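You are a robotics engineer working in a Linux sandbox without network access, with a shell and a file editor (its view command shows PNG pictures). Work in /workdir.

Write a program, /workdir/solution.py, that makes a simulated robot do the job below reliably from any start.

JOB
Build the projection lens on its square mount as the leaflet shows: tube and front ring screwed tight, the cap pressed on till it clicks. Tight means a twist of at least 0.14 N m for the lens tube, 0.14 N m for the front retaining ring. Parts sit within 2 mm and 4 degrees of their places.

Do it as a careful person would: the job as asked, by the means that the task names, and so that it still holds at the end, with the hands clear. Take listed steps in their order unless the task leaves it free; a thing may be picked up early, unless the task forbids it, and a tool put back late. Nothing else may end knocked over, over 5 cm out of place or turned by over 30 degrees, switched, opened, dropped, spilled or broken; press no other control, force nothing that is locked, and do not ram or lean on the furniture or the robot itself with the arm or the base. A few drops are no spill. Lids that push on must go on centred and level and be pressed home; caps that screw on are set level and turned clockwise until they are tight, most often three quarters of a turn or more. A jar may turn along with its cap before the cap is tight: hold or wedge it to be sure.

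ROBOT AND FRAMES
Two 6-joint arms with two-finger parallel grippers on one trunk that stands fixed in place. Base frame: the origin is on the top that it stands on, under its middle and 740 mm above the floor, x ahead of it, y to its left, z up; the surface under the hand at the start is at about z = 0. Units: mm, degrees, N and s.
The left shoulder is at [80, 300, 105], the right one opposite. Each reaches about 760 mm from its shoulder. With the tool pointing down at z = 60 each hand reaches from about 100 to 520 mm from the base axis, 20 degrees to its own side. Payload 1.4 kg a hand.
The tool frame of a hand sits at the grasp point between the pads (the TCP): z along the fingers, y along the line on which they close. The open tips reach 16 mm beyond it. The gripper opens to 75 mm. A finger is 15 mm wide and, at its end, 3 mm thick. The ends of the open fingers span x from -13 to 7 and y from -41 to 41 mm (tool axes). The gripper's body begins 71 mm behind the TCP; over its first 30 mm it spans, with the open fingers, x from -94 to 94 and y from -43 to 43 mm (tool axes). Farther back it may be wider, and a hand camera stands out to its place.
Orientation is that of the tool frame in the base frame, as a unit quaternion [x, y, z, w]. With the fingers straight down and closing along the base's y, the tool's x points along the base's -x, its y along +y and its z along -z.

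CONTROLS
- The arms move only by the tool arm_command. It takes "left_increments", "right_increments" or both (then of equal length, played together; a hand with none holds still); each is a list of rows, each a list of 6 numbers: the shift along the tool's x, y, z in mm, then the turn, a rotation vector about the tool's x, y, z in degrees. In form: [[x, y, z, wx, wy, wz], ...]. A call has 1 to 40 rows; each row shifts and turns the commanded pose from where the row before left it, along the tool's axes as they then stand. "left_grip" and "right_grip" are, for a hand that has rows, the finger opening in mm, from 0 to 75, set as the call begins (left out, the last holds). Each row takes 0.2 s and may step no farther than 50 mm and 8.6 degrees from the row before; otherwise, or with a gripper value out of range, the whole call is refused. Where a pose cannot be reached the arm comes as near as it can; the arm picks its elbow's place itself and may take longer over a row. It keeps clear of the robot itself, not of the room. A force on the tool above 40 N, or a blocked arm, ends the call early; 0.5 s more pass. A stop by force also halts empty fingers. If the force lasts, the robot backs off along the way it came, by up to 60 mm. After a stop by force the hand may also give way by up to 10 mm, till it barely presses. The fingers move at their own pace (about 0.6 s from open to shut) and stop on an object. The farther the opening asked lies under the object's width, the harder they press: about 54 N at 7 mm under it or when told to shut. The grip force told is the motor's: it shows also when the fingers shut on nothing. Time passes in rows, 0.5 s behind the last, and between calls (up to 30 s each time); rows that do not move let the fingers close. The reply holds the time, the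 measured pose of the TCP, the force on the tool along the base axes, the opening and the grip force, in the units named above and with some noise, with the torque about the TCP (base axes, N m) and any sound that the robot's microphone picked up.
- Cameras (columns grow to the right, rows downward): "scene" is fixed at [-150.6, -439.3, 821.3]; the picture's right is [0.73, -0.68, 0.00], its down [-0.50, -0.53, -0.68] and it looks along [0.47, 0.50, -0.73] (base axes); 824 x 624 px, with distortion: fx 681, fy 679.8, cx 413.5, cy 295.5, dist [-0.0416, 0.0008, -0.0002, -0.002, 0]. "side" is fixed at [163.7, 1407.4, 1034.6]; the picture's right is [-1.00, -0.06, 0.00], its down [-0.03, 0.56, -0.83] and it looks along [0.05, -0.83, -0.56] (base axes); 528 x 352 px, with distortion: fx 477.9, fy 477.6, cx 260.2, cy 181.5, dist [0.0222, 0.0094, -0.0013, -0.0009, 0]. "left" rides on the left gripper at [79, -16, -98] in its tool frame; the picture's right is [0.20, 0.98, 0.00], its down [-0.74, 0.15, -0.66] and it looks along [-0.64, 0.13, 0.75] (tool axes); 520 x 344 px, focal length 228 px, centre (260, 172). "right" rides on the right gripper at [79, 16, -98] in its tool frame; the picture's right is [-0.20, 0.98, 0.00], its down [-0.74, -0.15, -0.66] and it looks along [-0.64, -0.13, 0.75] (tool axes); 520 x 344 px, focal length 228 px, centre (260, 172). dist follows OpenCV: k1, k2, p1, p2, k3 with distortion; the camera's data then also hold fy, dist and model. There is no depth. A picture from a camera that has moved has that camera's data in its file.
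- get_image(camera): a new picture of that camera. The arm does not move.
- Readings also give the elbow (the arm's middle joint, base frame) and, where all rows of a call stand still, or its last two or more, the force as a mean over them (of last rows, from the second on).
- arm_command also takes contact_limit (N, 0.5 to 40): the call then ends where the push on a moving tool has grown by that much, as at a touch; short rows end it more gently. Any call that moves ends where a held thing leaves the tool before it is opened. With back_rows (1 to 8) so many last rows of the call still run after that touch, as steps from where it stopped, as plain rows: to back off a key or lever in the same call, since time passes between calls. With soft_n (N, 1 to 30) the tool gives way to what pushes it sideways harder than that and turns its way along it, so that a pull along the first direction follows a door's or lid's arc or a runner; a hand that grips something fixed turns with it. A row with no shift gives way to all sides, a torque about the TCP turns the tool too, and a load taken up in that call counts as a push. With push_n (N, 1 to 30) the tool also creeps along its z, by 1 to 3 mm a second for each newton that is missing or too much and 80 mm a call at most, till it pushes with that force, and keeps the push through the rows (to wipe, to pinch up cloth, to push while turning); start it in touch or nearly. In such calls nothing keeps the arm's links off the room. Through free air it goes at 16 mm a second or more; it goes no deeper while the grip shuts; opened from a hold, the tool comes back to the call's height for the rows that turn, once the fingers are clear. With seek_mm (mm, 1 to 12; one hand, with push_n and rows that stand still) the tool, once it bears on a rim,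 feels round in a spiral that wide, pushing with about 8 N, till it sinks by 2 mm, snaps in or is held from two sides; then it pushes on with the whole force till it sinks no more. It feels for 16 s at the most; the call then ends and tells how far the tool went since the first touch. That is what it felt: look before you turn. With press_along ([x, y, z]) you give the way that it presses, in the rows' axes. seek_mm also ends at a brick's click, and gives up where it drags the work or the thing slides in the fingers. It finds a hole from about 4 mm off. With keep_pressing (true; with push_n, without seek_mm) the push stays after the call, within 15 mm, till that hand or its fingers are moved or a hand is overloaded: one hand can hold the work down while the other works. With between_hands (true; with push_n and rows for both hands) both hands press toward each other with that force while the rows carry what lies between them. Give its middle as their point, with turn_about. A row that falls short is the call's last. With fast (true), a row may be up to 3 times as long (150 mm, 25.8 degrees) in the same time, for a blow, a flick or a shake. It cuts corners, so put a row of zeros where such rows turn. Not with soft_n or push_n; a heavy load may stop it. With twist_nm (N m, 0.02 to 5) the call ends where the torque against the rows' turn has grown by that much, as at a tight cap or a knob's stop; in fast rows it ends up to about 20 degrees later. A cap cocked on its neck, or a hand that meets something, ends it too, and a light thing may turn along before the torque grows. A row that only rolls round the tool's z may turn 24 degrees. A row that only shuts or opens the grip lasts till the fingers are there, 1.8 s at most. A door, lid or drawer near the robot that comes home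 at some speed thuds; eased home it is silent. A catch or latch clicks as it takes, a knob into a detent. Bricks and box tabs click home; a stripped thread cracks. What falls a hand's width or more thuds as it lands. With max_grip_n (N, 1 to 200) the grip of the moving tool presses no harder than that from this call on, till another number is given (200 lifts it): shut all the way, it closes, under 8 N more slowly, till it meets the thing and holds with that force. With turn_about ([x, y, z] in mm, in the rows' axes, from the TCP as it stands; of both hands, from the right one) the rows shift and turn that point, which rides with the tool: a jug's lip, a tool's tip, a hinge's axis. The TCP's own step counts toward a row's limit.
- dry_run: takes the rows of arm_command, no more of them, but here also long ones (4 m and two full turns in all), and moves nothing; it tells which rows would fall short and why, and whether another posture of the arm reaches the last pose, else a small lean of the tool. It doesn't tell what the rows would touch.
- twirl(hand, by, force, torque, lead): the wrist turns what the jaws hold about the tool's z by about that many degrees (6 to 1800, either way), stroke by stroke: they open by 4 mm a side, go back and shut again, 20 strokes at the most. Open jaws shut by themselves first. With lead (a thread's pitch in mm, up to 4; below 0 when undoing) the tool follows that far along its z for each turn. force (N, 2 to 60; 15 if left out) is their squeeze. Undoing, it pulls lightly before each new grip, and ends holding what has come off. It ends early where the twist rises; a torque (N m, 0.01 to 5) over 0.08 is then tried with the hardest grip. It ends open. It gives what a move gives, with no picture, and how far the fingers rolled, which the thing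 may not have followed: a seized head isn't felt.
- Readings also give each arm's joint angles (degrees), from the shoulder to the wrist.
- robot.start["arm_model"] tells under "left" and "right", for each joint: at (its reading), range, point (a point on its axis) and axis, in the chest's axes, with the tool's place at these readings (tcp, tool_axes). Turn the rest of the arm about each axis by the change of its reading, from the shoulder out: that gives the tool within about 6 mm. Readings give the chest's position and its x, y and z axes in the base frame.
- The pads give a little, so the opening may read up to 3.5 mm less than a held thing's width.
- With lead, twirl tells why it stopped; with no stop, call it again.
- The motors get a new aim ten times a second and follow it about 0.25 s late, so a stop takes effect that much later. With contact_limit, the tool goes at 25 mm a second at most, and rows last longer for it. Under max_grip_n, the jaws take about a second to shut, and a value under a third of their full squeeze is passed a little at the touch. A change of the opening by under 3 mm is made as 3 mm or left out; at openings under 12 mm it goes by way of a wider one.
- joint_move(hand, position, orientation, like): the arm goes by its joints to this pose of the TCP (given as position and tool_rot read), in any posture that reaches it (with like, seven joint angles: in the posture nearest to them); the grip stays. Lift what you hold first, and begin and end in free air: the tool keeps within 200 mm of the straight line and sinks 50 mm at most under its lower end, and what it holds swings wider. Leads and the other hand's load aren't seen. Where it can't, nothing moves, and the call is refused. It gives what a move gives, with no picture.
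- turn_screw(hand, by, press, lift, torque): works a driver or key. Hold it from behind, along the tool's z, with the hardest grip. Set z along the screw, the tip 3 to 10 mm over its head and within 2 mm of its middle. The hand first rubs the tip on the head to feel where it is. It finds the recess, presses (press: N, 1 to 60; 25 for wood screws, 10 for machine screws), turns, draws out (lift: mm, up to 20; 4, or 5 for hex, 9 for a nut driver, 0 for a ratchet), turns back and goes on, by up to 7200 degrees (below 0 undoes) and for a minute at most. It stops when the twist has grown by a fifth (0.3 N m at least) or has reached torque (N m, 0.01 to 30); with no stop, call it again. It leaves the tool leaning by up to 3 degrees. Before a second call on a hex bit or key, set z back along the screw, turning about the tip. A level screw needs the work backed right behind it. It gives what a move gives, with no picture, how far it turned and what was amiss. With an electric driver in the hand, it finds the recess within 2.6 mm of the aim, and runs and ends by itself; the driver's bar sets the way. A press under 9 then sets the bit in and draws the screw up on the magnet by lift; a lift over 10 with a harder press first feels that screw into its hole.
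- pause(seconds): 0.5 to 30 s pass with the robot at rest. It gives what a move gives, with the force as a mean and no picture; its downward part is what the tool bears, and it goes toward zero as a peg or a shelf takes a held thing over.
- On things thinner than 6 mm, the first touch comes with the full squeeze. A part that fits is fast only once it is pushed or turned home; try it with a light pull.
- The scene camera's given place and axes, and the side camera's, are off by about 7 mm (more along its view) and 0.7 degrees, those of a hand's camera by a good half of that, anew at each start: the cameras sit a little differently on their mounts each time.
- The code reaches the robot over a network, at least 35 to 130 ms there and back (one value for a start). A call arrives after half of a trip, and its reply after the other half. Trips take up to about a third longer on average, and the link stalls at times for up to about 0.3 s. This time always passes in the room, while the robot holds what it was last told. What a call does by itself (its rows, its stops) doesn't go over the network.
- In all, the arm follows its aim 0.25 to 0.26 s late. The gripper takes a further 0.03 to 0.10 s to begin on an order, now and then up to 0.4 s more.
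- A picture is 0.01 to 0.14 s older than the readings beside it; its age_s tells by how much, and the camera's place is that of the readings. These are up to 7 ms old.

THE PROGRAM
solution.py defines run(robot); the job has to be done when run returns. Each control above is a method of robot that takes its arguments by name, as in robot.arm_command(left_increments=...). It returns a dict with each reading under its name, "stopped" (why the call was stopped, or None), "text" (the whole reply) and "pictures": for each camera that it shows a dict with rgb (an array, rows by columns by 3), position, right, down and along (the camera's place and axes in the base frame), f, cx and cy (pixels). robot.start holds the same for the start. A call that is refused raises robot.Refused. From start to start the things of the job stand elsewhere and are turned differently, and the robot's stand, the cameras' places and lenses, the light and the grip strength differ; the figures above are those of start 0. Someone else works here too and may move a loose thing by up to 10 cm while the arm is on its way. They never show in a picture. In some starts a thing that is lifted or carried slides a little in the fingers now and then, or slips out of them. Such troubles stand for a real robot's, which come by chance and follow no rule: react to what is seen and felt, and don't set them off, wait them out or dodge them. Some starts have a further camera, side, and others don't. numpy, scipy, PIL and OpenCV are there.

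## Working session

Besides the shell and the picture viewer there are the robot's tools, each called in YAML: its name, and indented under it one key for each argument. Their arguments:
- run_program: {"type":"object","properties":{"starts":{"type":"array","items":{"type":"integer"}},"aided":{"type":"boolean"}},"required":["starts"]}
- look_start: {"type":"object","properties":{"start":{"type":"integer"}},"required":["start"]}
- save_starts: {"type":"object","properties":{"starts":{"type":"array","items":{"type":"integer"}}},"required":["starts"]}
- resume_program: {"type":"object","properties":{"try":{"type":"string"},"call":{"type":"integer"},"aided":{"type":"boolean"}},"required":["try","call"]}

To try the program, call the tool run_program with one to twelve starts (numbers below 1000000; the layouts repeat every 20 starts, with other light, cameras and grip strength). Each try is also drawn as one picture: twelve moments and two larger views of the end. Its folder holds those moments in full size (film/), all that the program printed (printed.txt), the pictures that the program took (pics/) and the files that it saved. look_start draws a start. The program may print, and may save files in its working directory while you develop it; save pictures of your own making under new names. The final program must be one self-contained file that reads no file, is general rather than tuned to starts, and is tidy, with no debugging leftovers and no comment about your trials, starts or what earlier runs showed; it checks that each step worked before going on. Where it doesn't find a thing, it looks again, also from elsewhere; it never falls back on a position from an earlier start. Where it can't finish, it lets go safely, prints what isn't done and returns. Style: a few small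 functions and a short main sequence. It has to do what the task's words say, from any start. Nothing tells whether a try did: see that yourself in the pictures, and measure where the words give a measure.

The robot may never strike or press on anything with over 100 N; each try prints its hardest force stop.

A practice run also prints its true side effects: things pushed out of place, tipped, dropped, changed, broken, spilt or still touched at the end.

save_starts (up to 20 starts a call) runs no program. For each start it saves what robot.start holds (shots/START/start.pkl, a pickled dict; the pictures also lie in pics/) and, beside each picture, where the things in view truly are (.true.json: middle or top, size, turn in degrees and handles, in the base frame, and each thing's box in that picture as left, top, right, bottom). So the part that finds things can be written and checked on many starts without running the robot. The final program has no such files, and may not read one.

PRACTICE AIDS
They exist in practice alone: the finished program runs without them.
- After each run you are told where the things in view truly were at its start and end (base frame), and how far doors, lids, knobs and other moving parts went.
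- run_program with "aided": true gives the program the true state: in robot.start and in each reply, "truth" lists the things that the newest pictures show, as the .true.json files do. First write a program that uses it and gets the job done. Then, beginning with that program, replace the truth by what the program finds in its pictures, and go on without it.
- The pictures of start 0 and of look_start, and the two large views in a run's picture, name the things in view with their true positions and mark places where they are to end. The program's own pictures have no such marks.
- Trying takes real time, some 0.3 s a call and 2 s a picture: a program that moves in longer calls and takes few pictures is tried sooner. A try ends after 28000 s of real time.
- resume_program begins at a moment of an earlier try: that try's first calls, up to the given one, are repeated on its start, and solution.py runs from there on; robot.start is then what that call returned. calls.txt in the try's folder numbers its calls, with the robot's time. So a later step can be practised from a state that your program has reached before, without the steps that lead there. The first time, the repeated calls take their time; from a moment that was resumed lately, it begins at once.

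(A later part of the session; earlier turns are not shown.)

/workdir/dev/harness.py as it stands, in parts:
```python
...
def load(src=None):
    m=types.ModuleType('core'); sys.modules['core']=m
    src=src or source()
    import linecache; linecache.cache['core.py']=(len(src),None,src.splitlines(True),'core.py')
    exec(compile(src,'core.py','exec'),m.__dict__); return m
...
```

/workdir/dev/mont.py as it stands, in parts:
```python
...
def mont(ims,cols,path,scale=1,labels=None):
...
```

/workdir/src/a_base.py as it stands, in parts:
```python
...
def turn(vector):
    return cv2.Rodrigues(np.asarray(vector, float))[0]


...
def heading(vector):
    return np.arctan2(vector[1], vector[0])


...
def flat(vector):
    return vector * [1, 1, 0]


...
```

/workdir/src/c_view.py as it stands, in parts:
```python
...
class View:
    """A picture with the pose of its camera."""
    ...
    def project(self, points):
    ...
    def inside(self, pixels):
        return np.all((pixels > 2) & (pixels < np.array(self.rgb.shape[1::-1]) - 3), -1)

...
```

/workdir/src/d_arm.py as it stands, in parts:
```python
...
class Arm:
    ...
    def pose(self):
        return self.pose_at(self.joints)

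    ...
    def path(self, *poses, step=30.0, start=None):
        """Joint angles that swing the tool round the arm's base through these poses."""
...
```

```bash
cd /workdir; cat src/d_arm.py; cat dev/harness.py dev/mont.py; cat solution.py
```

```text
# ---------------------------------------------------------------- arms

class Arm:
    """One arm, moved and read in true poses.

    Its readings are off by a zero error in each joint, and its camera sits a little off its
    stated place. Both are learnt from pictures of the fixture and of the finger tips.
    """

    def __init__(self, robot, side):
        self.robot, self.side = robot, side
        model, chest = robot.start["arm_model"][side], np.array(robot.start["chest position"])
        self.home = np.radians(model["at"])[JOINTS]
        self.limits = np.radians(model["range"])[JOINTS].T
        self.points = np.array(model["point"])[JOINTS] + chest
        self.spins = np.array(model["axis"])[JOINTS]
        self.spins /= norm(self.spins, axis=1, keepdims=True)
        self.tool = (np.array(model["tcp"]) + chest,
                     Rotation.from_matrix(np.array(model["tool_axes"]).T).as_matrix())
        self.base = flat(self.points[0])
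        self.errors = np.zeros(12)  # joint zeros, camera turn, base shift
        self.doubt = np.diag(np.square([1.6 * DEG] * 6 + [0.25 * DEG] * 3 + [10, 10, 1.5]))
        self.take(robot.start)
        self.aim = self.joints.copy()
        self.stated_camera = compose(inverse(self.forward(self.joints)[:2]),
                                     camera_pose(robot.start["pictures"][side]))
        self.camera_shifts = []
        self.learn_camera(robot.start["pictures"][side])

    def forward(self, joints):
        """The tool's pose, and the point and axis of each joint."""
        pose, points, spins = (np.zeros(3), np.eye(3)), [], []
        for point, spin, angle in zip(self.points, self.spins, joints - self.home):
            points.append(pose[0] + pose[1] @ point)
            spins.append(pose[1] @ spin)
            axes = turn(spin * angle)
            pose = compose(pose, (point - axes @ point, axes))
        return *compose(pose, self.tool), np.array(points), np.array(spins)

    def solve(self, pose, joints, rounds=30):
        """The joint angles for a pose, and how far they miss it."""
        for _ in range(rounds):
            place, axes, points, spins = self.forward(joints)
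            miss = np.r_[pose[0] - place, 200 * turn_between(axes, pose[1])]
            if norm(miss) < 0.02:
                break
            slope = np.hstack([np.cross(spins, place - points), 200 * spins])
            step = np.linalg.solve(slope @ slope.T + 20 * np.eye(6), slope @ miss)
            joints = joints + step * min(1, 0.5 / np.abs(step).max())
        return joints, norm(miss)

    def joints_for(self, pose, near=None):
        """The readings at which the tool truly has this pose, or None if it can't get there."""
        if near is None:
            near = self.home.copy()
            swing = heading(pose[0] - self.base)
            near[0] = swing * self.spins[0, 2]
            near[5] = wrap(heading(Z * 0 + np.cross(pose[1][:, 1], Z)) - swing) * self.spins[5, 2]
        joints, miss = self.solve((pose[0] - self.errors[9:], pose[1]), near + self.errors[:6])
        joints = joints - self.errors[:6]
        return joints if miss < 0.5 and self.room(joints) > 1.5 * DEG else None

    def room(self, joints):
        return min((joints - self.limits[0]).min(), (self.limits[1] - joints).min())

    def pose_at(self, joints):
        place, axes = self.forward(joints + self.errors[:6])[:2]
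        return place + self.errors[9:], axes

    @property
    def pose(self):
        return self.pose_at(self.joints)

    @property
    def camera(self):
        """The camera's pose in the tool frame."""
        shift = np.median(self.camera_shifts, 0) if self.camera_shifts else 0
        axes = turn(self.errors[6:9])
        return FINGER_TIP * [1, 0, 1] + axes @ (self.stated_camera[0] + shift - FINGER_TIP * [1, 0, 1]), \
            axes @ self.stated_camera[1]

    def take(self, reply):
        read = (np.array(reply[self.side + "_position"]),
                Rotation.from_quat(reply[self.side + "_tool_rot"]).as_matrix())
        self.joints = self.solve(read, np.radians(reply[self.side + "_joint angles"])[JOINTS])[0]
        self.width = reply[self.side + "_width"]
        self.reply = reply

    def rows(self, path):
        """The rows that lead the command through a list of joint angles."""
        poses = [self.forward(joints)[:2] for joints in [self.aim, *path]]
        steps = [compose(inverse(a), b) for a, b in zip(poses, poses[1:])]
        return [[*map(float, shift), *map(float, turn_between(np.eye(3), axes) / DEG)]
                for shift, axes in steps]

    def follow(self, path, grip=None, **options):
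        """Plays a path; tells why it was stopped, if it was."""
        for first in range(0, len(path), 40):
            part = path[first:first + 40]
            options[self.side + "_increments"] = self.rows(part)
            if grip is not None:
                options[self.side + "_grip"] = float(grip)
            self.take(self.robot.arm_command(**options))
            self.aim = self.joints.copy() if self.reply["stopped"] else part[-1]
            if self.reply["stopped"]:
                return self.reply["stopped"]
        return None

    def path(self, *poses, step=30.0, start=None):
        """Joint angles that swing the tool round the arm's base through these poses."""
        joints = self.aim if start is None else start
        path, last = [], self.pose_at(joints)
        for pose in poses:
            goal = self.joints_for(pose)
            if goal is None:
                raise Trouble("a pose is out of reach")
            ends = [flat(p[0] - self.base) for p in (last, pose)]
            span = np.abs(goal - joints)
            count = int(max(1.2 * norm(pose[0] - last[0]) / step, norm(span) / (6.5 * DEG))) + 1
            for share in np.arange(1, count + 1) / count:
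                blend = joints + share * (goal - joints)
                swing = heading(ends[0]) + share * wrap(heading(ends[1]) - heading(ends[0]))
                reach = norm(ends[0]) + share * (norm(ends[1]) - norm(ends[0]))
                place = (self.base + turn(Z * swing) @ X * reach
                         + Z * (last[0][2] + share * (pose[0][2] - last[0][2])))
                exact = self.joints_for((place, self.pose_at(blend)[1]), blend)
                path.append(blend if exact is None else exact)
            joints, last = goal, pose
        return path

    def go(self, *poses, step=30.0, **options):
        stopped = self.follow(self.path(*poses, step=step), **options)
        if stopped:
            raise Trouble(f"the {self.side} arm was stopped: {stopped}")

    def shake(self, joints, size=1.0):
        """A dying shake about these joint angles: it leaves no joint held off by friction."""
        return [joints + SHAKE * size * (-1) ** k * (1 - k / 20) for k in range(21)]

    def settle(self, pose, within=1.0, grip=None):
        """Brings the tool to rest at a pose in free air."""
        for _ in range(3):
            path = self.path(pose)
            if self.follow(path + self.shake(path[-1]), grip):
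                raise Trouble(f"the {self.side} arm was stopped: {self.reply['stopped']}")
            self.aim = self.joints.copy()
            if norm((self.pose[0] - pose[0]) * [1, 1, 0.5]) < within:
                break

    def grip(self, width, force=None):
        options = {} if force is None else {"max_grip_n": force}
        self.follow([self.aim], width, **options)

    def look(self):
        picture = self.robot.get_image(camera=self.side)["pictures"][self.side]
        if self.width > 45:
            self.learn_camera(picture)
        return View(picture, compose(self.pose, self.camera))

    def learn_camera(self, picture):
        """Finds the camera's place on the hand from where it sees the two finger tips."""
        view = View(picture, self.stated_camera)
        tips = np.array([(FINGER_TIP + Y * self.width / 2) * [1, way, 1] for way in (1, -1)])
        seen = [finger_tip(view, pixel) for pixel in view.project(tips)]
        if seen[0] is None or seen[1] is None:
            return
        shift = np.zeros(3)
        for _ in range(4):
            pixels = view.project(tips - shift)
            slope = np.stack([(view.project(tips - shift - axis) - pixels).ravel() for axis in (X, Y, Z)], 1)
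            miss = (seen - pixels).ravel()
            shift = shift + np.linalg.lstsq(slope, miss, rcond=None)[0]
        if norm(miss) < 1.0 and norm(shift) < 15:
            self.camera_shifts.append(shift)

    def learn_joints(self, fit, mount):
        """Corrects the arm's errors so that the fixture is seen where it stands."""
        place, axes, points, spins = self.forward(self.joints + self.errors[:6])
        points, spins = np.vstack([points, [place] * 3]) + self.errors[9:], np.vstack([spins, axes.T])
        slope = np.hstack([np.vstack([np.cross(spins, fit.pose[0] - points).T, spins.T]), np.eye(6, 3)])
        miss = np.r_[mount[0] - fit.pose[0], turn_between(fit.pose[1], mount[1])]
        noise = (np.linalg.inv(fit.information + 1e-6 * np.eye(6))
                 + np.diag(np.square([1.0] * 3 + [0.2 * DEG] * 3)))
        gain = self.doubt @ slope.T @ np.linalg.inv(slope @ self.doubt @ slope.T + noise)
        self.errors = self.errors + gain @ miss
        self.doubt = self.doubt - gain @ slope @ self.doubt


"""dev only: loads src/*.py as one module, records calls, pictures and truth"""
import glob,pickle,types,sys,time,traceback,numpy as np
np.set_printoptions(suppress=True,linewidth=170,precision=2)
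def source(): return ''.join(open(f).read() for f in sorted(glob.glob('/workdir/src/*.py')))
def load(src=None):
    m=types.ModuleType('core'); sys.modules['core']=m
    src=src or source()
    import linecache; linecache.cache['core.py']=(len(src),None,src.splitlines(True),'core.py')
    exec(compile(src,'core.py','exec'),m.__dict__); return m
class Rec:
    def __init__(s,robot):
        s.robot=robot;s.start=robot.start;s.Refused=robot.Refused;s.n=0;s.npic=0;s.t=0
        s.truth={t['name']:t for t in robot.start.get('truth',[])}
        s.f=open('log.txt','w',buffering=1); s.data=[]
    def log(s,*a): print(f'[{s.n} p{s.npic} {s.t:.0f}s]',*[np.round(x,2) if isinstance(x,(np.ndarray,float)) else x for x in a],file=s.f)
    def __getattr__(s,k):
        fn=getattr(s.robot,k)
        def call(**a):
            r=fn(**a); s.n+=1; s.t=r.get('t',s.t)
            if k=='get_image': s.npic+=1; s.lastpic=r['pictures'][a['camera']]
            for t in r.get('truth',[]): s.truth[t['name']]=t
            if r.get('stopped') and k!='dry_run': s.log('STOPPED',r['stopped'])
            extra=[l for l in r['text'].split('\n') if not l.startswith(('t:','left_','right_','chest','left joints','right joints','taken'))]
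            if extra and k not in('dry_run','get_image'): s.log('TEXT',extra)
            return r
        return call
    def save(s): pickle.dump(dict(data=s.data,start=s.start),open('data.pkl','wb'))
import numpy as np, cv2
def mont(ims,cols,path,scale=1,labels=None):
    ims=[cv2.resize(i,None,fx=scale,fy=scale,interpolation=cv2.INTER_CUBIC if scale>1 else cv2.INTER_AREA) if scale!=1 else i.copy() for i in ims]
    h=max(i.shape[0] for i in ims);w=max(i.shape[1] for i in ims)
    rows=(len(ims)+cols-1)//cols
    W=np.zeros((rows*h,cols*w,3),np.uint8)
    for k,i in enumerate(ims):
        i=np.ascontiguousarray(i)
        if labels: cv2.putText(i,str(labels[k]),(3,14),0,0.5,(255,255,0),1)
        W[k//cols*h:k//cols*h+i.shape[0],k%cols*w:k%cols*w+i.shape[1]]=i
    cv2.imwrite(path,W[...,::-1])
import sys; sys.path.insert(0,'/workdir/dev')
from harness import *
C=load(); globals().update({k:v for k,v in C.__dict__.items() if k[0]!='_'})
def run(robot):
    rb=Rec(robot); T=rb.truth
    arms=[Arm(rb,s) for s in('left','right')]
    mount=(flat(np.array(T['square lens mount']['centre'])),np.eye(3))
    def park(A): A.go((A.base+turn(Z*np.sign(A.base[1])*.5)@X*230+Z*130,pointing_down(np.sign(A.base[1])*.5)))
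    for A in arms: park(A)
    def snap(A,tag):
        v=A.look(); rb.data.append(dict(tag=tag,pic=rb.lastpic,cam=(v.eye,v.axes),tool=A.pose,truth=dict(rb.truth),side=A.side,width=A.width)); return v
    try:
      for A in arms:
        d=mount[0]-A.base; az=heading(d); r=min(norm(d)+10,390)
        for k,(dy,z,pit) in enumerate(((0,110,0),(40,80,0),(-40,80,0))):
            R=pointing_down(az+dy*DEG,-(10+max(0,norm(d)-400)*.2)*DEG); p=A.base+d/norm(d)*r+Z*z
            A.go((p,R)); A.follow([A.aim]*2); v=snap(A,'cal'); f=find_plate(v,mount,36 if k==0 else 8)
            rb.log(A.side,f.match,f.pose[0]-mount[0],turn_between(mount[1],f.pose[1])/DEG,A.camera_shifts[-1:],len(A.camera_shifts))
            if f.match>.5: A.learn_joints(f,mount)
        rb.log(A.errors[:9]/DEG,A.errors[9:])
        for n,t in list(T.items()):
            c=np.array(t['centre'])
            if t['size'][0]>57 or c[2]>40 or min(arms,key=lambda a:norm(a.base-c)) is not A: continue
            az=heading(c-A.base); top=t['foot_top_z'][1]
            A.go((flat(A.pose[0])+Z*110,A.pose[1])) if A.joints_for((flat(A.pose[0])+Z*110,A.pose[1])) is not None else 0
            first=True
            for dy,back,z,pit in((0,0,65,0),(0,25,38,0),(50,0,30,0),(-50,5,40,-15),(0,0,32,-25),(0,10,30,15)):
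                R=pointing_down(az+dy*DEG,pit*DEG); p=flat(c)+Z*(top+z)-pointing_down(az+dy*DEG)[:,0]*back
                if A.joints_for((p,R)) is None or norm(flat(c)-A.base)<190: continue
                if first and A.joints_for((flat(p)+Z*110,R)) is not None: A.go((flat(p)+Z*110,R))
                first=False
                A.go((p,R)); A.follow([A.aim]*2); snap(A,n)
        A.go((flat(A.pose[0])+Z*110,pointing_down(heading(A.pose[0]-A.base),-.4))); park(A)
        rb.log(np.array(A.camera_shifts).std(0),len(A.camera_shifts))
    except Exception: rb.log(traceback.format_exc())
    rb.save()
```

View /workdir/start0/pics/000_scene.png

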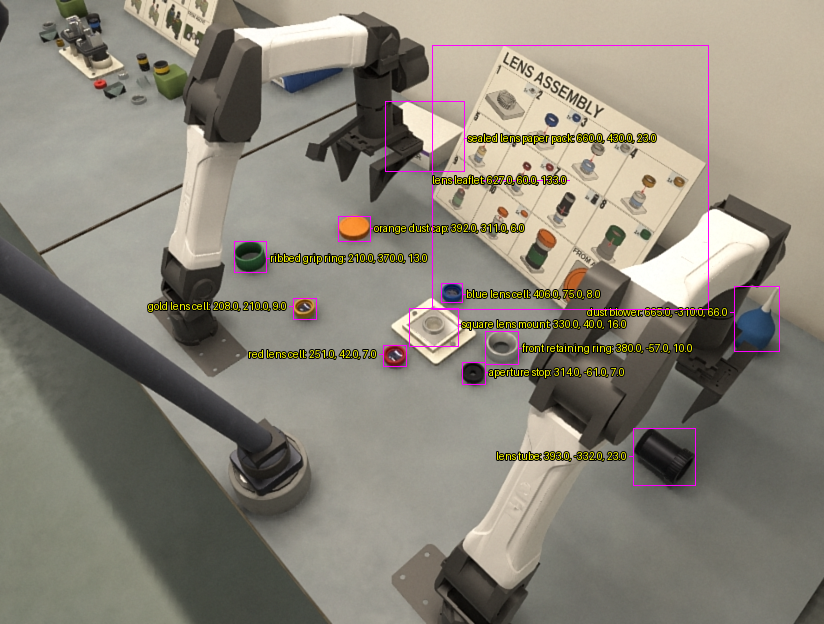

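```bash
cd /workdir; cat > /tmp/a.py <<'E'
import sys; sys.path.insert(0,'dev')
from harness import *; from mont import mont
C=load()
D=pickle.load(open('runs/010_start11/data.pkl','rb'))['data']
print([d['tag'][:6] for d in D])
ims=[];lab=[]
for d in D:
    if d['tag']=='cal': continue
    v=C.View(d['pic'],d['cam']); c=np.array(d['truth'][d['tag']]['centre'],float); u=v.project(c).astype(int)
    im=np.pad(d['pic']['rgb'],((90,90),(90,90),(0,0)))[u[1]:u[1]+180,u[0]:u[0]+180]
    ims.append(im);lab.append(d['tag'][:5])
mont(ims,9,'/tmp/m.png',1,lab)
E
python /tmp/a.py
```

```text
['cal', 'cal', 'cal', 'blue l', 'blue l', 'blue l', 'blue l', 'blue l', 'blue l', 'gold l', 'gold l', 'gold l', 'gold l', 'gold l', 'gold l', 'apertu', 'apertu', 'apertu', 'apertu', 'apertu', 'ribbed', 'ribbed', 'ribbed', 'ribbed', 'ribbed', 'orange', 'orange', 'orange', 'orange', 'orange', 'orange', 'square', 'square', 'square', 'square', 'square', 'cal', 'cal', 'cal', 'spacer', 'spacer', 'spacer', 'spacer', 'spacer', 'red le', 'red le', 'red le', 'red le', 'red le', 'red le', 'lens t', 'lens t', 'lens t', 'lens t', 'lens t', 'front ', 'front ', 'front ', 'front ', 'front ', 'front ']
```

View /tmp/m.png

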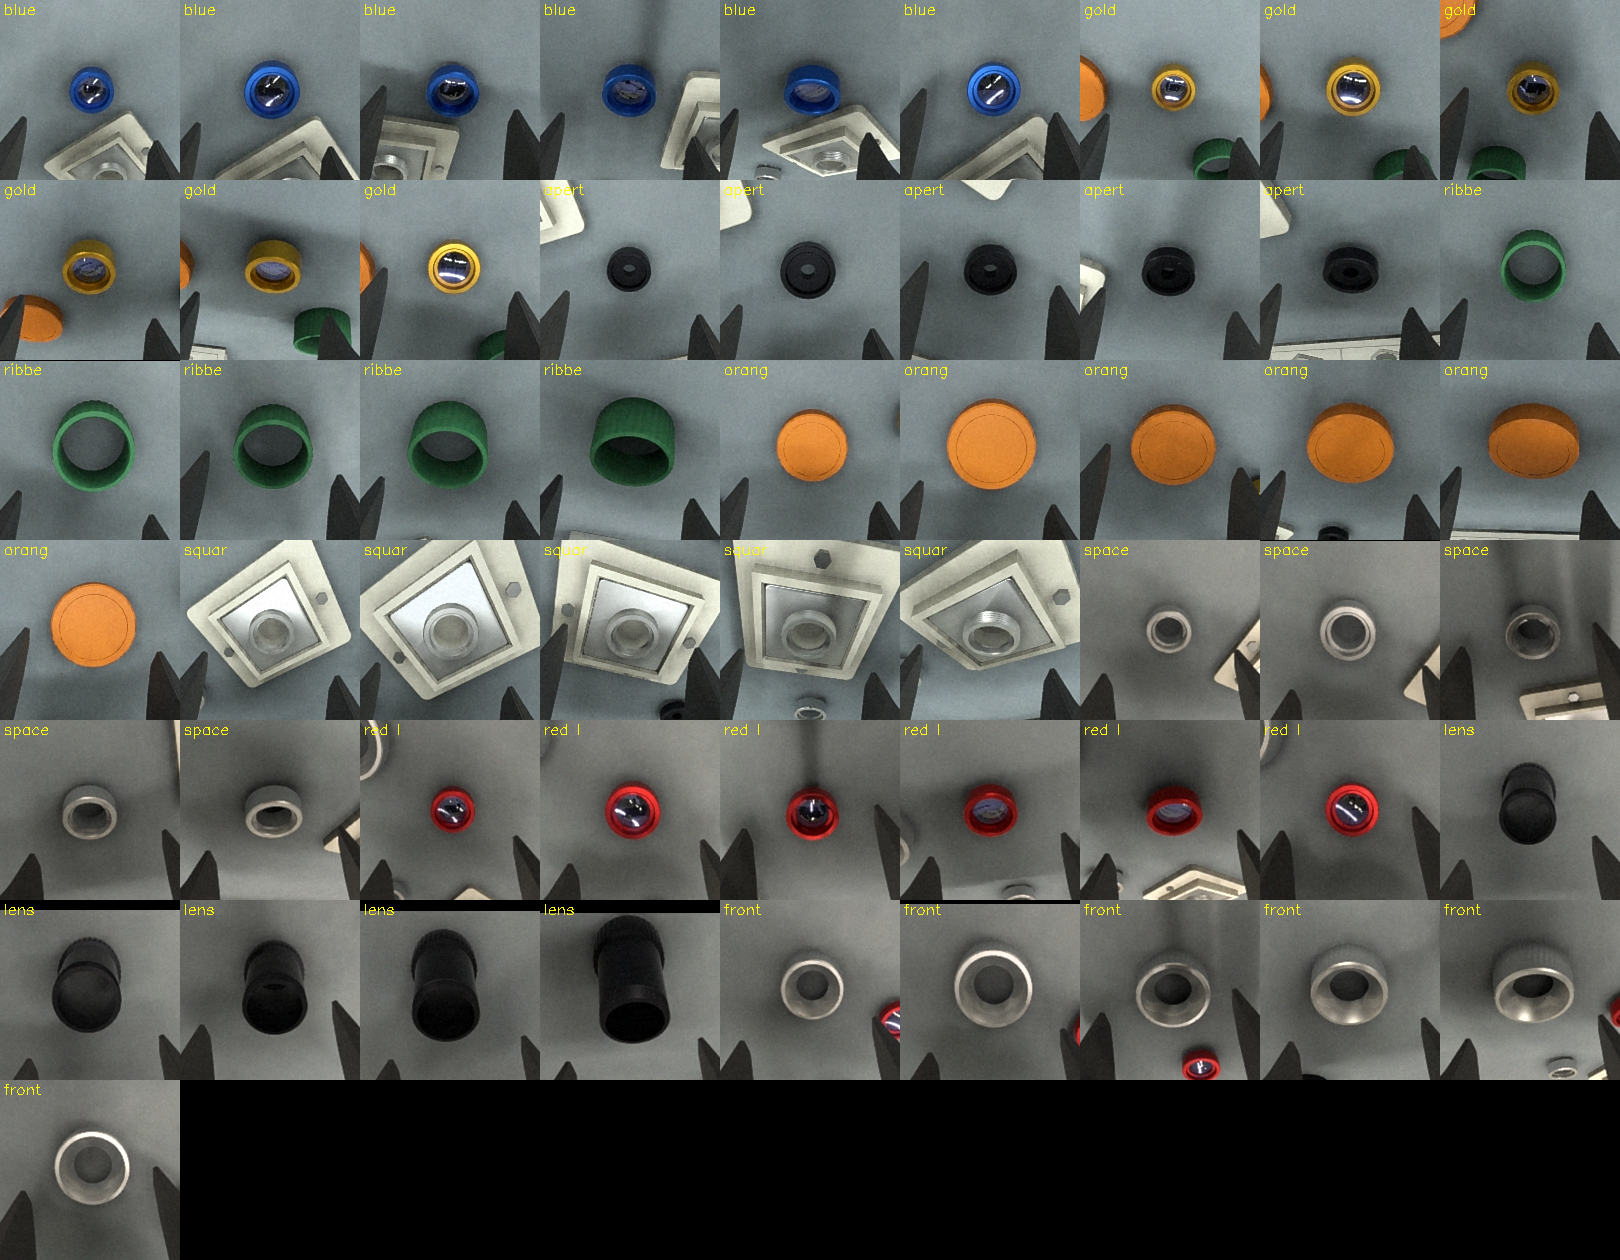

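```bash
cd /workdir; cat > /tmp/a.py <<'E'
import sys; sys.path.insert(0,'dev')
from harness import *; from mont import mont
C=load()
ims=[];lab=[]
for s in (1,18,11):
  D=pickle.load(open(f'runs/010_start{s}/data.pkl','rb'))['data']
  for name in ('spacer ring','front retaining ring','lens tube'):
    L=[d for d in D if d['tag']==name]
    for d in [L[1],L[-2]] if len(L)>2 else []:
        v=C.View(d['pic'],d['cam']); c=np.array(d['truth'][d['tag']]['centre'],float); u=v.project(c).astype(int)
        im=np.pad(d['pic']['rgb'],((65,65),(65,65),(0,0)))[u[1]:u[1]+130,u[0]:u[0]+130]
        im=(255*(im/255.)**(0.5 if 'tube' in name else 1)).astype(np.uint8)
        ims.append(im);lab.append(d['tag'][:5])
mont(ims,6,'/tmp/m.png',2.2,lab)
E
python /tmp/a.py
```

```text
(no output)
```

View /tmp/m.png

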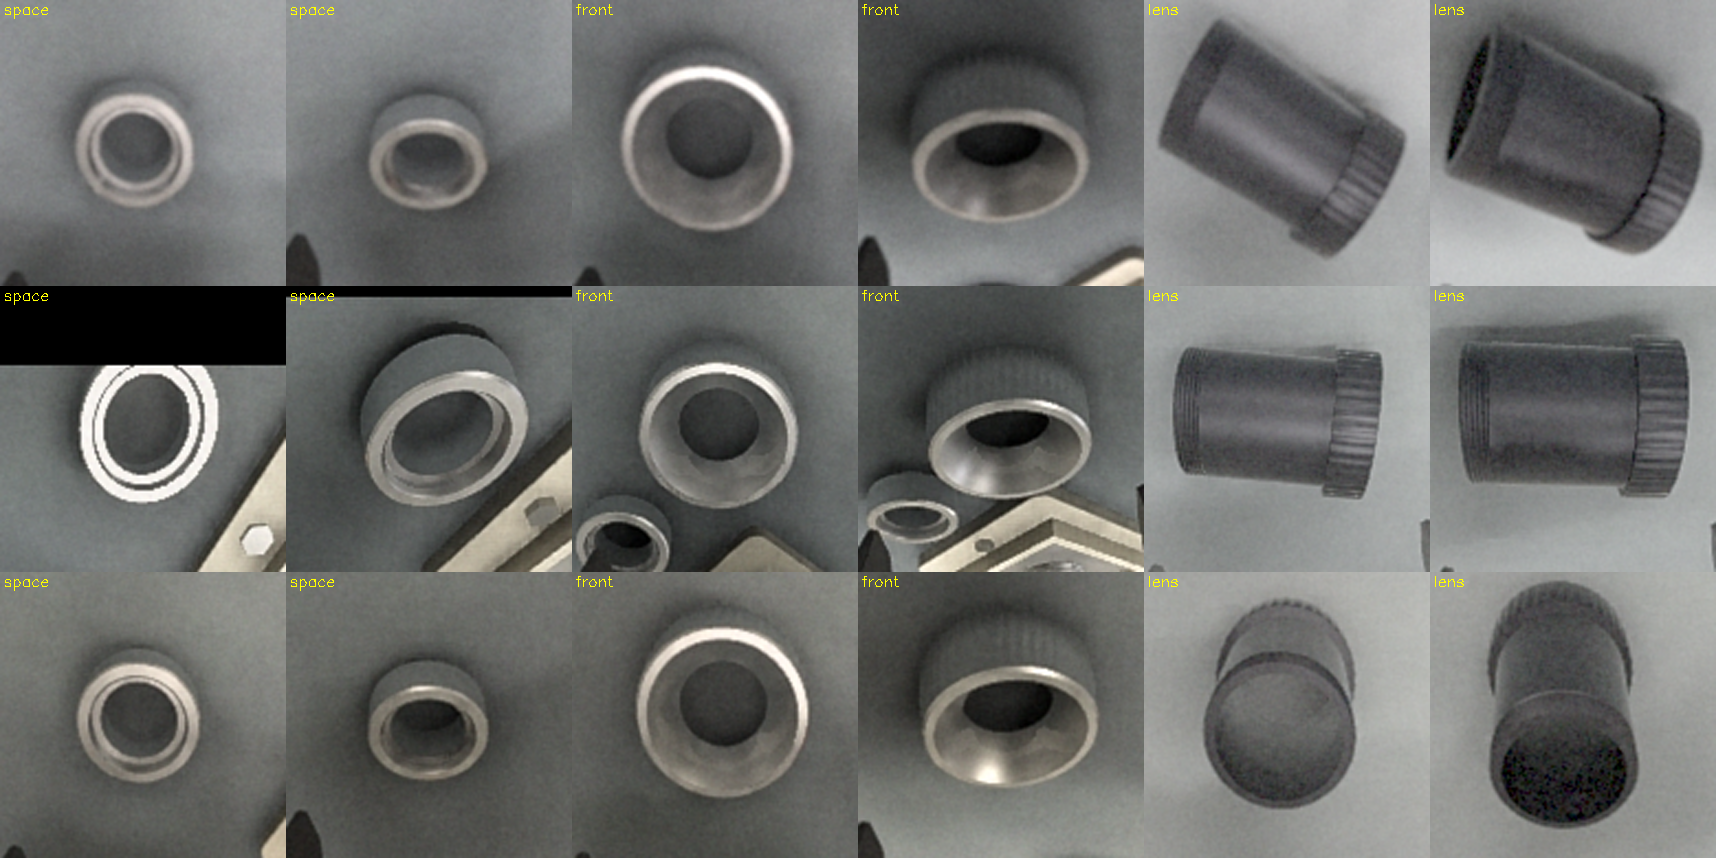

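```bash
cd /workdir; cat > src/e_parts.py <<'E'
# ---------------------------------------------------------------- parts

@dataclass(eq=False)
class Part:
    """A round part: its shape, its look, and how it is held and seated."""

    name: str
    walls: list   # radius, foot and top of each outer wall
    shade: tuple  # weights of red, green and blue that set it off from the table
    seat: float   # height of its foot in the finished lens
    rim: float = 0.0  # on bare metal, which shows by its rim alone: the rim's inner radius

    @property
    def radius(self):
        return max(radius for radius, _, _ in self.walls)

    @property
    def height(self):
        return self.walls[-1][2]

    def outline(self, eye):
        """Points, tangents and outward directions of its edges, as seen from a point."""
        if self.rim:
            edges = [arc(self.radius, self.height, 1), arc(self.rim, self.height, -1)]
            return [np.vstack(part) for part in zip(*edges)]
        edges = [edge for wall in self.walls for edge in wall_outline(wall, eye)]
        points, tangents, outward = [np.vstack(part) for part in zip(*edges)]
        sight = (points - eye) / norm(points - eye, axis=1, keepdims=True)
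        probes = (points + 0.3 * outward)[:, None] + np.arange(-70, 70)[:, None] * sight[:, None]
        off_axis, level = norm(probes[..., :2], axis=-1), probes[..., 2]
        free = ~np.any([(off_axis < radius) & (level > foot) & (level < top)
                        for radius, foot, top in self.walls], (0, 2))
        return points[free], tangents[free], outward[free]

    def track(self, view, pose, spread, **options):
        return track(view, self.outline, np.float32(self.shade), pose, spread, **options)


def arc(radius, level, way, count=48):
    angles = np.arange(count) * 2 * np.pi / count
    radial = np.stack([np.cos(angles), np.sin(angles), 0 * angles], 1)
    return radius * radial + level * Z, np.cross(Z, radial), way * radial


def wall_outline(wall, eye):
    """The pieces of a cylinder's silhouette."""
    radius, foot, top = wall
    edges = []
    for level, way in ((foot, -1), (top, 1)):
        points, tangents, radial = arc(radius, level, 1)
        shown = (radial @ eye > radius) != (way * (eye[2] - level) > 0)
        edges.append((points[shown], tangents[shown], (radial + way * Z)[shown] / 2 ** 0.5))
    if norm(eye[:2]) > 1.2 * radius:
        levels = np.arange(foot + 2, top - 1, 3.0)[:, None]
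        for way in (1, -1):
            radial = turn(Z * (heading(eye) + way * np.arccos(radius / norm(eye[:2])))) @ X + 0 * levels
            edges.append((radius * radial + levels * Z, Z + 0 * radial, radial))
    return edges


DARK, METAL = (-0.4, -0.4, -0.4), (0.33, 0.33, 0.33)
BLUE = Part("blue lens cell", [(17, 4, 15)], (-1, 0, 0.6), 19)
SPACER = Part("spacer ring", [(17, 4, 16)], METAL, 30, rim=13.5)
GOLD = Part("gold lens cell", [(17, 4, 17)], (0.6, 0, -1), 42)
STOP = Part("aperture stop", [(17, 4, 13)], DARK, 55)
RED = Part("red lens cell", [(17, 4, 14)], (0.6, -1, 0), 64)
TUBE = Part("lens tube", [(24.5, 0, 13), (21.5, 13, 63)], DARK, 14)
GRIP = Part("ribbed grip ring", [(25.5, 0, 26)], (-1, 0.6, 0), 27)
FRONT = Part("front retaining ring", [(24.5, 0, 20)], METAL, 70, rim=21.5)
CAP = Part("orange dust cap", [(27.5, 0, 12)], (0.6, 0, -1), 80)
PARTS = [BLUE, SPACER, GOLD, STOP, RED, TUBE, GRIP, FRONT, CAP]


E
cat > /tmp/a.py <<'E'
import sys; sys.path.insert(0,'dev')
from harness import *; from mont import mont
C=load(); globals().update({k:v for k,v in C.__dict__.items() if k[0]!='_'})
DD={s:pickle.load(open(f'runs/010_start{s}/data.pkl','rb'))['data'] for s in (1,11,18)}
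ims=[]
for P in PARTS:
  for s,D in DD.items():
    L=[d for d in D if d['tag']==P.name]; out=[];ms=[]
    for d in L:
        t=d['truth'][P.name]
        if t.get('tilt',0)>10: continue
        v=View(d['pic'],d['cam']); c=flat(np.array(t['centre'],float))
        if not v.inside(v.project(c)): continue
        f=P.track(v,(c,np.eye(3)),[4,4,3,.01,.01,.01])
        g=P.track(v,(c,np.eye(3)),[4,4,.01,.001,.001,.001])
        out.append(np.r_[f.pose[0]-c,g.pose[0][:2]-c[:2]]); ms.append(f.match)
    if out: print(P.name[:8],s,'mean',np.mean(out,0),'sd',np.std(out,0),'z',np.array(out)[:,2],np.array(ms))
E
python /tmp/a.py
```

```text
blue len 1 mean [-1.86 -2.35  0.43 -1.54 -2.01] sd [1.37 1.98 2.34 1.21 1.2 ] z [ 0.01  0.17  4.69 -2.54 -1.55  1.76] [0.81 0.63 0.58 0.8  1.   0.72]
blue len 11 mean [ 0.1   0.56 -0.77 -0.22  0.86] sd [1.   1.27 1.36 0.46 0.77] z [-1.24  0.03 -1.7  -1.58 -2.04  1.89] [0.94 0.93 0.93 1.   0.89 0.81]
spacer r 1 mean [ 1.28 -1.72 -0.72  0.81 -1.81] sd [0.5  0.92 1.17 0.44 0.85] z [-2.   -1.89  0.69  0.62 -1.01] [0.81 0.66 0.66 0.83 0.93]
spacer r 11 mean [-0.81 -0.86  1.22 -0.42 -0.47] sd [0.65 1.1  1.38 0.56 1.36] z [ 0.79 -0.01  3.68  1.7  -0.05] [0.84 0.55 0.75 0.85 0.86]
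spacer r 18 mean [-1.3  -0.04 -2.17 -1.71 -0.52] sd [0.69 0.85 3.04 0.92 0.8 ] z [-1.87 -0.88  0.78 -1.17 -1.18 -8.72] [0.74 0.51 0.63 0.74 0.83 0.36]
gold len 1 mean [ 1.32 -1.16 -0.46  0.98 -1.4 ] sd [1.12 1.56 0.81 0.7  1.13] z [-0.94 -0.3  -0.17 -1.25 -1.18  1.11] [0.88 0.84 0.88 0.91 0.84 0.78]
gold len 11 mean [-1.18  0.95 -3.16 -2.66  0.68] sd [1.86 1.09 2.09 0.58 0.71] z [-3.58 -1.81 -3.74 -5.22 -5.34  0.7 ] [0.91 0.9  0.96 0.96 0.93 0.86]
gold len 18 mean [ 0.05  0.21 -1.05 -0.43  0.56] sd [1.69 1.9  2.09 1.02 1.16] z [-2.45 -0.85 -1.84 -2.28 -2.37  3.47] [0.88 0.84 0.84 0.91 0.98 0.73]
aperture 1 mean [ 1.62 -0.16 -2.64  0.29 -0.51] sd [1.2  1.92 0.58 0.22 1.41] z [-3.69 -1.89 -2.5  -2.62 -2.52] [0.96 0.94 0.81 0.89 0.76]
aperture 11 mean [ 0.19 -1.59 -1.85 -0.65 -1.18] sd [1.11 1.16 0.78 0.47 0.75] z [-1.88 -0.46 -1.75 -2.63 -2.52] [1.   0.98 0.98 1.   1.  ]
aperture 18 mean [-1.22 -1.73 -3.38 -2.93 -1.81] sd [1.5  1.27 0.96 0.88 0.68] z [-4.04 -3.3  -3.09 -3.85 -4.51 -1.51] [1.   0.98 1.   0.98 0.93 0.96]
red lens 1 mean [ 0.74 -0.29 -0.62  0.47 -0.63] sd [1.11 1.71 0.86 1.06 1.49] z [-2.36 -0.52 -0.07 -0.41 -0.72  0.38] [0.81 0.82 0.93 0.9  0.87 0.8 ]
red lens 11 mean [-0.98  0.86 -0.52 -1.31  0.7 ] sd [1.15 1.16 1.41 0.59 0.67] z [-1.38  0.74 -0.16 -1.9  -2.13  1.7 ] [0.92 0.84 0.88 0.94 0.91 0.74]
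red lens 18 mean [ 0.35  1.09 -0.77  0.    1.36] sd [1.34 1.67 0.5  1.07 1.4 ] z [-1.27  0.16 -0.79 -1.16 -0.79] [0.89 0.93 0.93 0.96 0.85]
lens tub 11 mean [-3.7  -0.87 -2.85 -4.52 -0.82] sd [1.03 1.14 0.36 0.84 0.7 ] z [-3.13 -2.22 -3.21 -2.99 -2.72] [0.95 1.   0.83 0.84 0.75]
ribbed g 1 mean [-5.47  0.73 -2.1  -6.36  0.46] sd [1.56 1.06 1.22 1.07 0.65] z [-2.85 -1.63 -2.54 -2.76 -3.21  0.41] [0.84 0.89 0.94 0.92 0.91 0.94]
ribbed g 11 mean [-1.28  0.3  -2.51 -2.2  -0.11] sd [0.9  0.9  0.96 0.36 0.54] z [-2.82 -0.66 -2.89 -2.73 -3.46] [0.89 0.89 0.89 0.91 0.94]
ribbed g 18 mean [-5.61  3.07 -4.19 -5.96  2.73] sd [1.27 0.9  2.56 1.4  0.72] z [-2.1  -8.54 -2.79 -2.18 -2.62 -6.9 ] [0.92 0.51 0.95 0.91 0.86 0.55]
front re 1 mean [ 2.44 -1.18 -3.64  0.94 -1.96] sd [1.25 1.73 1.1  0.47 0.92] z [-5.43 -4.38 -3.13 -2.95 -2.   -3.93] [0.87 0.87 0.83 0.65 0.78 0.86]
front re 11 mean [-1.28  0.8  -3.52 -2.31  0.  ] sd [0.73 1.1  0.82 0.45 0.4 ] z [-4.83 -4.45 -2.64 -3.17 -3.12 -2.89] [0.9  0.75 0.85 0.6  0.61 0.86]
front re 18 mean [ 0.25  1.02 -2.64 -0.62  0.13] sd [0.85 1.04 1.1  0.59 0.66] z [-4.29 -3.58 -1.   -2.37 -1.72 -2.89] [0.83 0.78 0.83 0.67 0.67 0.8 ]
orange d 1 mean [-2.26  0.24 -1.5  -2.87  0.55] sd [1.47 1.08 1.36 1.01 0.69] z [-2.24 -1.24 -2.17 -2.47 -2.28  1.43] [0.93 0.83 0.87 0.94 0.96 0.98]
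orange d 11 mean [-0.93  0.76 -2.65 -1.91  0.84] sd [1.25 0.78 1.49 0.49 0.56] z [-3.19 -1.76 -3.24 -3.93 -4.03  0.23] [0.96 1.   0.98 1.   1.   0.94]
orange d 18 mean [-3.27  2.04 -2.12 -3.9   2.2 ] sd [1.29 0.77 1.01 0.82 0.42] z [-2.33 -1.55 -2.78 -2.98 -2.93 -0.15] [0.98 0.98 0.98 0.98 1.   1.  ]
```

```bash
cd /workdir; cat > /tmp/a.py <<'E'
import json,glob,numpy as np
np.set_printoptions(suppress=True,linewidth=170,precision=0)
def tr(s):
    T={}
    for f in glob.glob(f'shots/{s}/pics/*.true.json'):
        j=json.load(open(f))
        for t in (j if isinstance(j,list) else j.get('things',j.get('truth'))): T[t['name']]=t
    return T
for s in range(20):
    T=tr(s); L=T['lens leaflet']; m=np.array(T['square lens mount']['centre'])
    if s==0: print(L)
    yaw=np.radians((L['yaw']+45)%90-45); ax=np.array([np.cos(yaw),np.sin(yaw)]); c=np.array(L['centre'][:2])
    out=[]
    for n,t in T.items():
        if t['size'][0]<64 and t['centre'][2]<40 and 'mount' not in n and 'pack' not in n:
            d=np.array(t['centre'][:2])-c; u=-(d@ax)-96; v=d@[-ax[1],ax[0]]
            if abs(v)<300 and u<130: out.append(f'{n[:4]} {u:.0f},{v:.0f}')
    t=T.get('lens tube')
    print(s,m[:2],'leaf',c-m[:2],round(np.degrees(yaw)),out,'| tube',t and (t['centre'][:2],t['yaw'],t.get('tilt'),int(np.linalg.norm(np.array(t['centre'][:2])-[60,-300]))))
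E
python /tmp/a.py
```

```text
{'name': 'lens leaflet', 'centre': [627.0, 60.0, 133.0], 'size': [420.0, 193.0, 265.0], 'yaw': -97.0, 'tilt': 0, 'foot_top_z': [0.0, 265.0], 'box': [0, 153, 226, 344]}
0 [330.  40.] leaf [297.  20.] -7 ['blue 125,-12', 'spac 120,-251'] | tube ([393.0, -332.0], 89.0, 94, 334)
1 [330.  40.] leaf [280.  19.] 2 ['spac 108,-221'] | tube ([238.0, -203.0], -105.0, 94, 202)
2 [ 230. -160.] leaf [266.  73.] 4 ['red  97,25', 'oran 95,124'] | tube ([221.0, -494.0], 138.0, 94, 252)
3 [ 280. -160.] leaf [292. -30.] 1 ['gold 76,126'] | tube ([314.0, -520.0], 91.0, 94, 336)
4 [ 280. -210.] leaf [281. -78.] -9 ['spac 62,-39', 'aper 98,67', 'lens 43,-280'] | tube ([380.0, -543.0], -93.0, 94, 401)
5 [ 330. -110.] leaf [273.  59.] -6 ['gold 89,-154', 'ribb 114,227', 'oran 79,45'] | tube ([461.0, -450.0], -9.0, 94, 428)
6 [ 330. -160.] leaf [294.  47.] 2 ['spac 91,-263', 'aper 115,8', 'ribb 82,246', 'fron 90,-122', 'oran 59,120'] | tube ([316.0, -459.0], -95.0, 94, 301)
7 [ 330. -110.] leaf [280.  24.] -6 ['spac 72,-240', 'ribb 122,195', 'fron 67,-164', 'oran 111,37'] | tube ([466.0, -436.0], -129.0, 94, 428)
8 [330.  40.] leaf [293.   8.] -6 ['spac 123,-105', 'red  57,-187'] | tube ([221.0, -169.0], 149.0, 94, 207)
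9 [330.  40.] leaf [285. -65.] -1 ['spac 124,-149', 'aper 63,-9', 'oran 76,238'] | tube ([352.0, -251.0], 47.0, 94, 296)
10 [330.  40.] leaf [274.  40.] 0 ['gold 48,233', 'aper 107,23', 'oran 123,158'] | tube ([371.0, -305.0], 77.0, 94, 311)
11 [330.  40.] leaf [296.  29.] 4 ['aper 115,58'] | tube ([348.0, -260.0], -81.0, 0, 290)
12 [330. 140.] leaf [278. -19.] 5 ['aper 64,13', 'ribb 107,273', 'lens 92,-265', 'oran 127,133'] | tube ([444.0, -159.0], -101.0, 0, 409)
13 [330. -60.] leaf [291. -29.] 8 ['aper 111,126'] | tube ([265.0, -332.0], -51.0, 94, 207)
14 [330.  40.] leaf [274.  17.] 3 ['spac 77,-136', 'red  56,27', 'oran 92,194'] | tube ([364.0, -346.0], 74.0, 94, 307)
15 [330.  40.] leaf [288. -34.] -2 ['spac 117,-196', 'gold 124,-103', 'aper 125,-43', 'lens 97,-292'] | tube ([415.0, -279.0], -162.0, 94, 355)
16 [230. -60.] leaf [295. -88.] -6 ['oran 96,135'] | tube ([254.0, -338.0], 82.0, 94, 197)
17 [330. -60.] leaf [281.  13.] -6 ['spac 79,-151', 'oran 110,96'] | tube ([236.0, -268.0], -91.0, 0, 178)
18 [280. -10.] leaf [281.  -1.] 10 ['red  115,49'] | tube ([320.0, -301.0], -106.0, 94, 260)
19 [ 280. -160.] leaf [293.   2.] -5 ['aper 113,9', 'red  127,-146', 'oran 92,99'] | tube ([293.0, -460.0], -115.0, 0, 282)
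```

```bash
cd /workdir; python - <<'E'
import pickle,numpy as np
s=pickle.load(open('shots/0/start.pkl','rb'))
m=s['arm_model']['left']
for k,v in m.items(): print(k,v)
print(s.keys()); print(s['text'][:1500])
E
cat runs/010_start1/log.txt; head -20 runs/010_start1/calls.txt; ls runs/010_start1
```

```text
at [0.55, 25.26, 0.0, 76.33, 79.49, 89.51, 0.67]
range [[-148.0, 173.0], [-88.0, 118.0], [0.0, 0.0], [2.0, 175.0], [-88.0, 88.0], [2.0, 178.0], [-118.0, 118.0]]
point [[60.0, 300.0, -40.9], [80.0, 299.8, 0.0], [80.0, 299.8, 0.0], [192.7, 298.7, 238.8], [444.7, 296.2, 248.3], [482.8, 295.9, 173.6], [442.6, 296.0, 139.1]]
axis [[0.0, 0.0, -1.0], [0.0097, 1.0, 0.0], [0.0, 0.0, 0.0], [0.0097, 1.0, 0.0], [0.0097, 1.0, 0.0], [0.9998, -0.0097, -0.0189], [0.019, 0.0084, 0.9998]]
slides [False, False, False, False, False, False, False]
tcp [396.2, 294.8, 8.9]
tool_axes [[-0.9998, -0.0021, 0.019], [-0.0022, 1.0, -0.0083], [-0.019, -0.0084, -0.9998]]
dict_keys(['stopped', 'text', 't', 'left_position', 'left_tool_rot', 'left_force', 'left_torque', 'left_width', 'left_grasp_force', 'left_joint angles', 'left_elbow', 'right_position', 'right_tool_rot', 'right_force', 'right_torque', 'right_width', 'right_grasp_force', 'right_joint angles', 'right_elbow', 'chest position', 'chest axes', 'pictures', 'arm_model'])
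t: 0.0
left_position: [396.3, 294.6, 113.9]
left_tool_rot: [-0.001, 1.0, -0.004, -0.01]
left_force: [0.5, 1.3, 0.1]
left_torque: [-0.01, 0.01, -0.01]
left_width: 75.1
left_grasp_force: 0.0
left_joint angles: [0.6, 25.3, 0.0, 76.3, 79.5, 89.5, 0.7]
left_elbow: [192.8, 298.9, 344.1]
right_position: [395.2, -295.9, 121.2]
right_tool_rot: [0.003, 1.0, 0.003, -0.019]
right_force: [1.1, 0.3, 0.7]
right_torque: [-0.02, 0.02, -0.03]
right_width: 75.1
right_grasp_force: 0.1
right_joint angles: [0.4, 26.3, 0.0, 73.4, 82.5, 89.7, 0.7]
right_elbow: [197.1, -299.0, 341.8]
chest position: [-0.0, 0.1, 105.1]
chest axes: [[1.0, 0.0, 0.0], [0.0, 1.0, 0.0], [0.0, 0.0, 1.0]]
[5 p1 9s] left 0.86 [ -3.51 -13.03   1.09] [-4.05  0.1  -1.63] [array([-0.74,  3.67, -2.  ])] 1
[8 p2 12s] left 1.0 [-0.04  1.    1.13] [-0.44 -0.33  0.1 ] [array([-0.74,  3.67, -2.  ])] 1
[11 p3 17s] left 0.85 [-0.23 -2.47  0.17] [-0.85 -0.07 -0.21] [array([-0.74,  3.67, -2.  ])] 1
[11 p3 17s] [0.22 0.05 0.39 2.23 3.25 1.26 0.03 0.24 0.  ] [ 6.45 -7.01  0.45]
[89 p26 113s] [0.08 0.04 0.13] 15
[92 p27 118s] right 1.0 [-2.6  10.17  4.26] [ 2.58 -0.26 -1.81] [array([-0.34,  1.76,  1.22])] 1
[95 p28 121s] right 0.99 [-0.16  0.76 -0.34] [ 0.68  0.14 -0.09] [array([-0.34,  1.76,  1.22])] 1
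[98 p29 126s] right 0.94 [0.1  0.35 1.52] [-0.33 -1.24 -0.34] [array([-0.34,  1.76,  1.22])] 1
[98 p29 126s] [ 0.34  0.27 -0.01  1.82  0.7  -1.83  0.06  0.47 -0.06] [9.1  0.3  0.37]
[213 p63 265s] [0.35 0.21 0.54] 17
1 2.2 s arm_command
2 4.5 s arm_command
3 8.4 s arm_command
4 9.4 s arm_command
5 9.5 s get_image
6 11.4 s arm_command
7 12.5 s arm_command
8 12.6 s get_image
9 15.6 s arm_command
10 16.7 s arm_command
11 16.8 s get_image
12 17.9 s arm_command
13 20.1 s arm_command
14 21.1 s arm_command
15 22.1 s arm_command
16 22.3 s get_image
17 23.4 s arm_command
18 24.5 s arm_command
19 24.6 s get_image
20 26.8 s arm_command
calls.txt
data.pkl
film
film.png
log.txt
pics
printed.txt
solution.py
```

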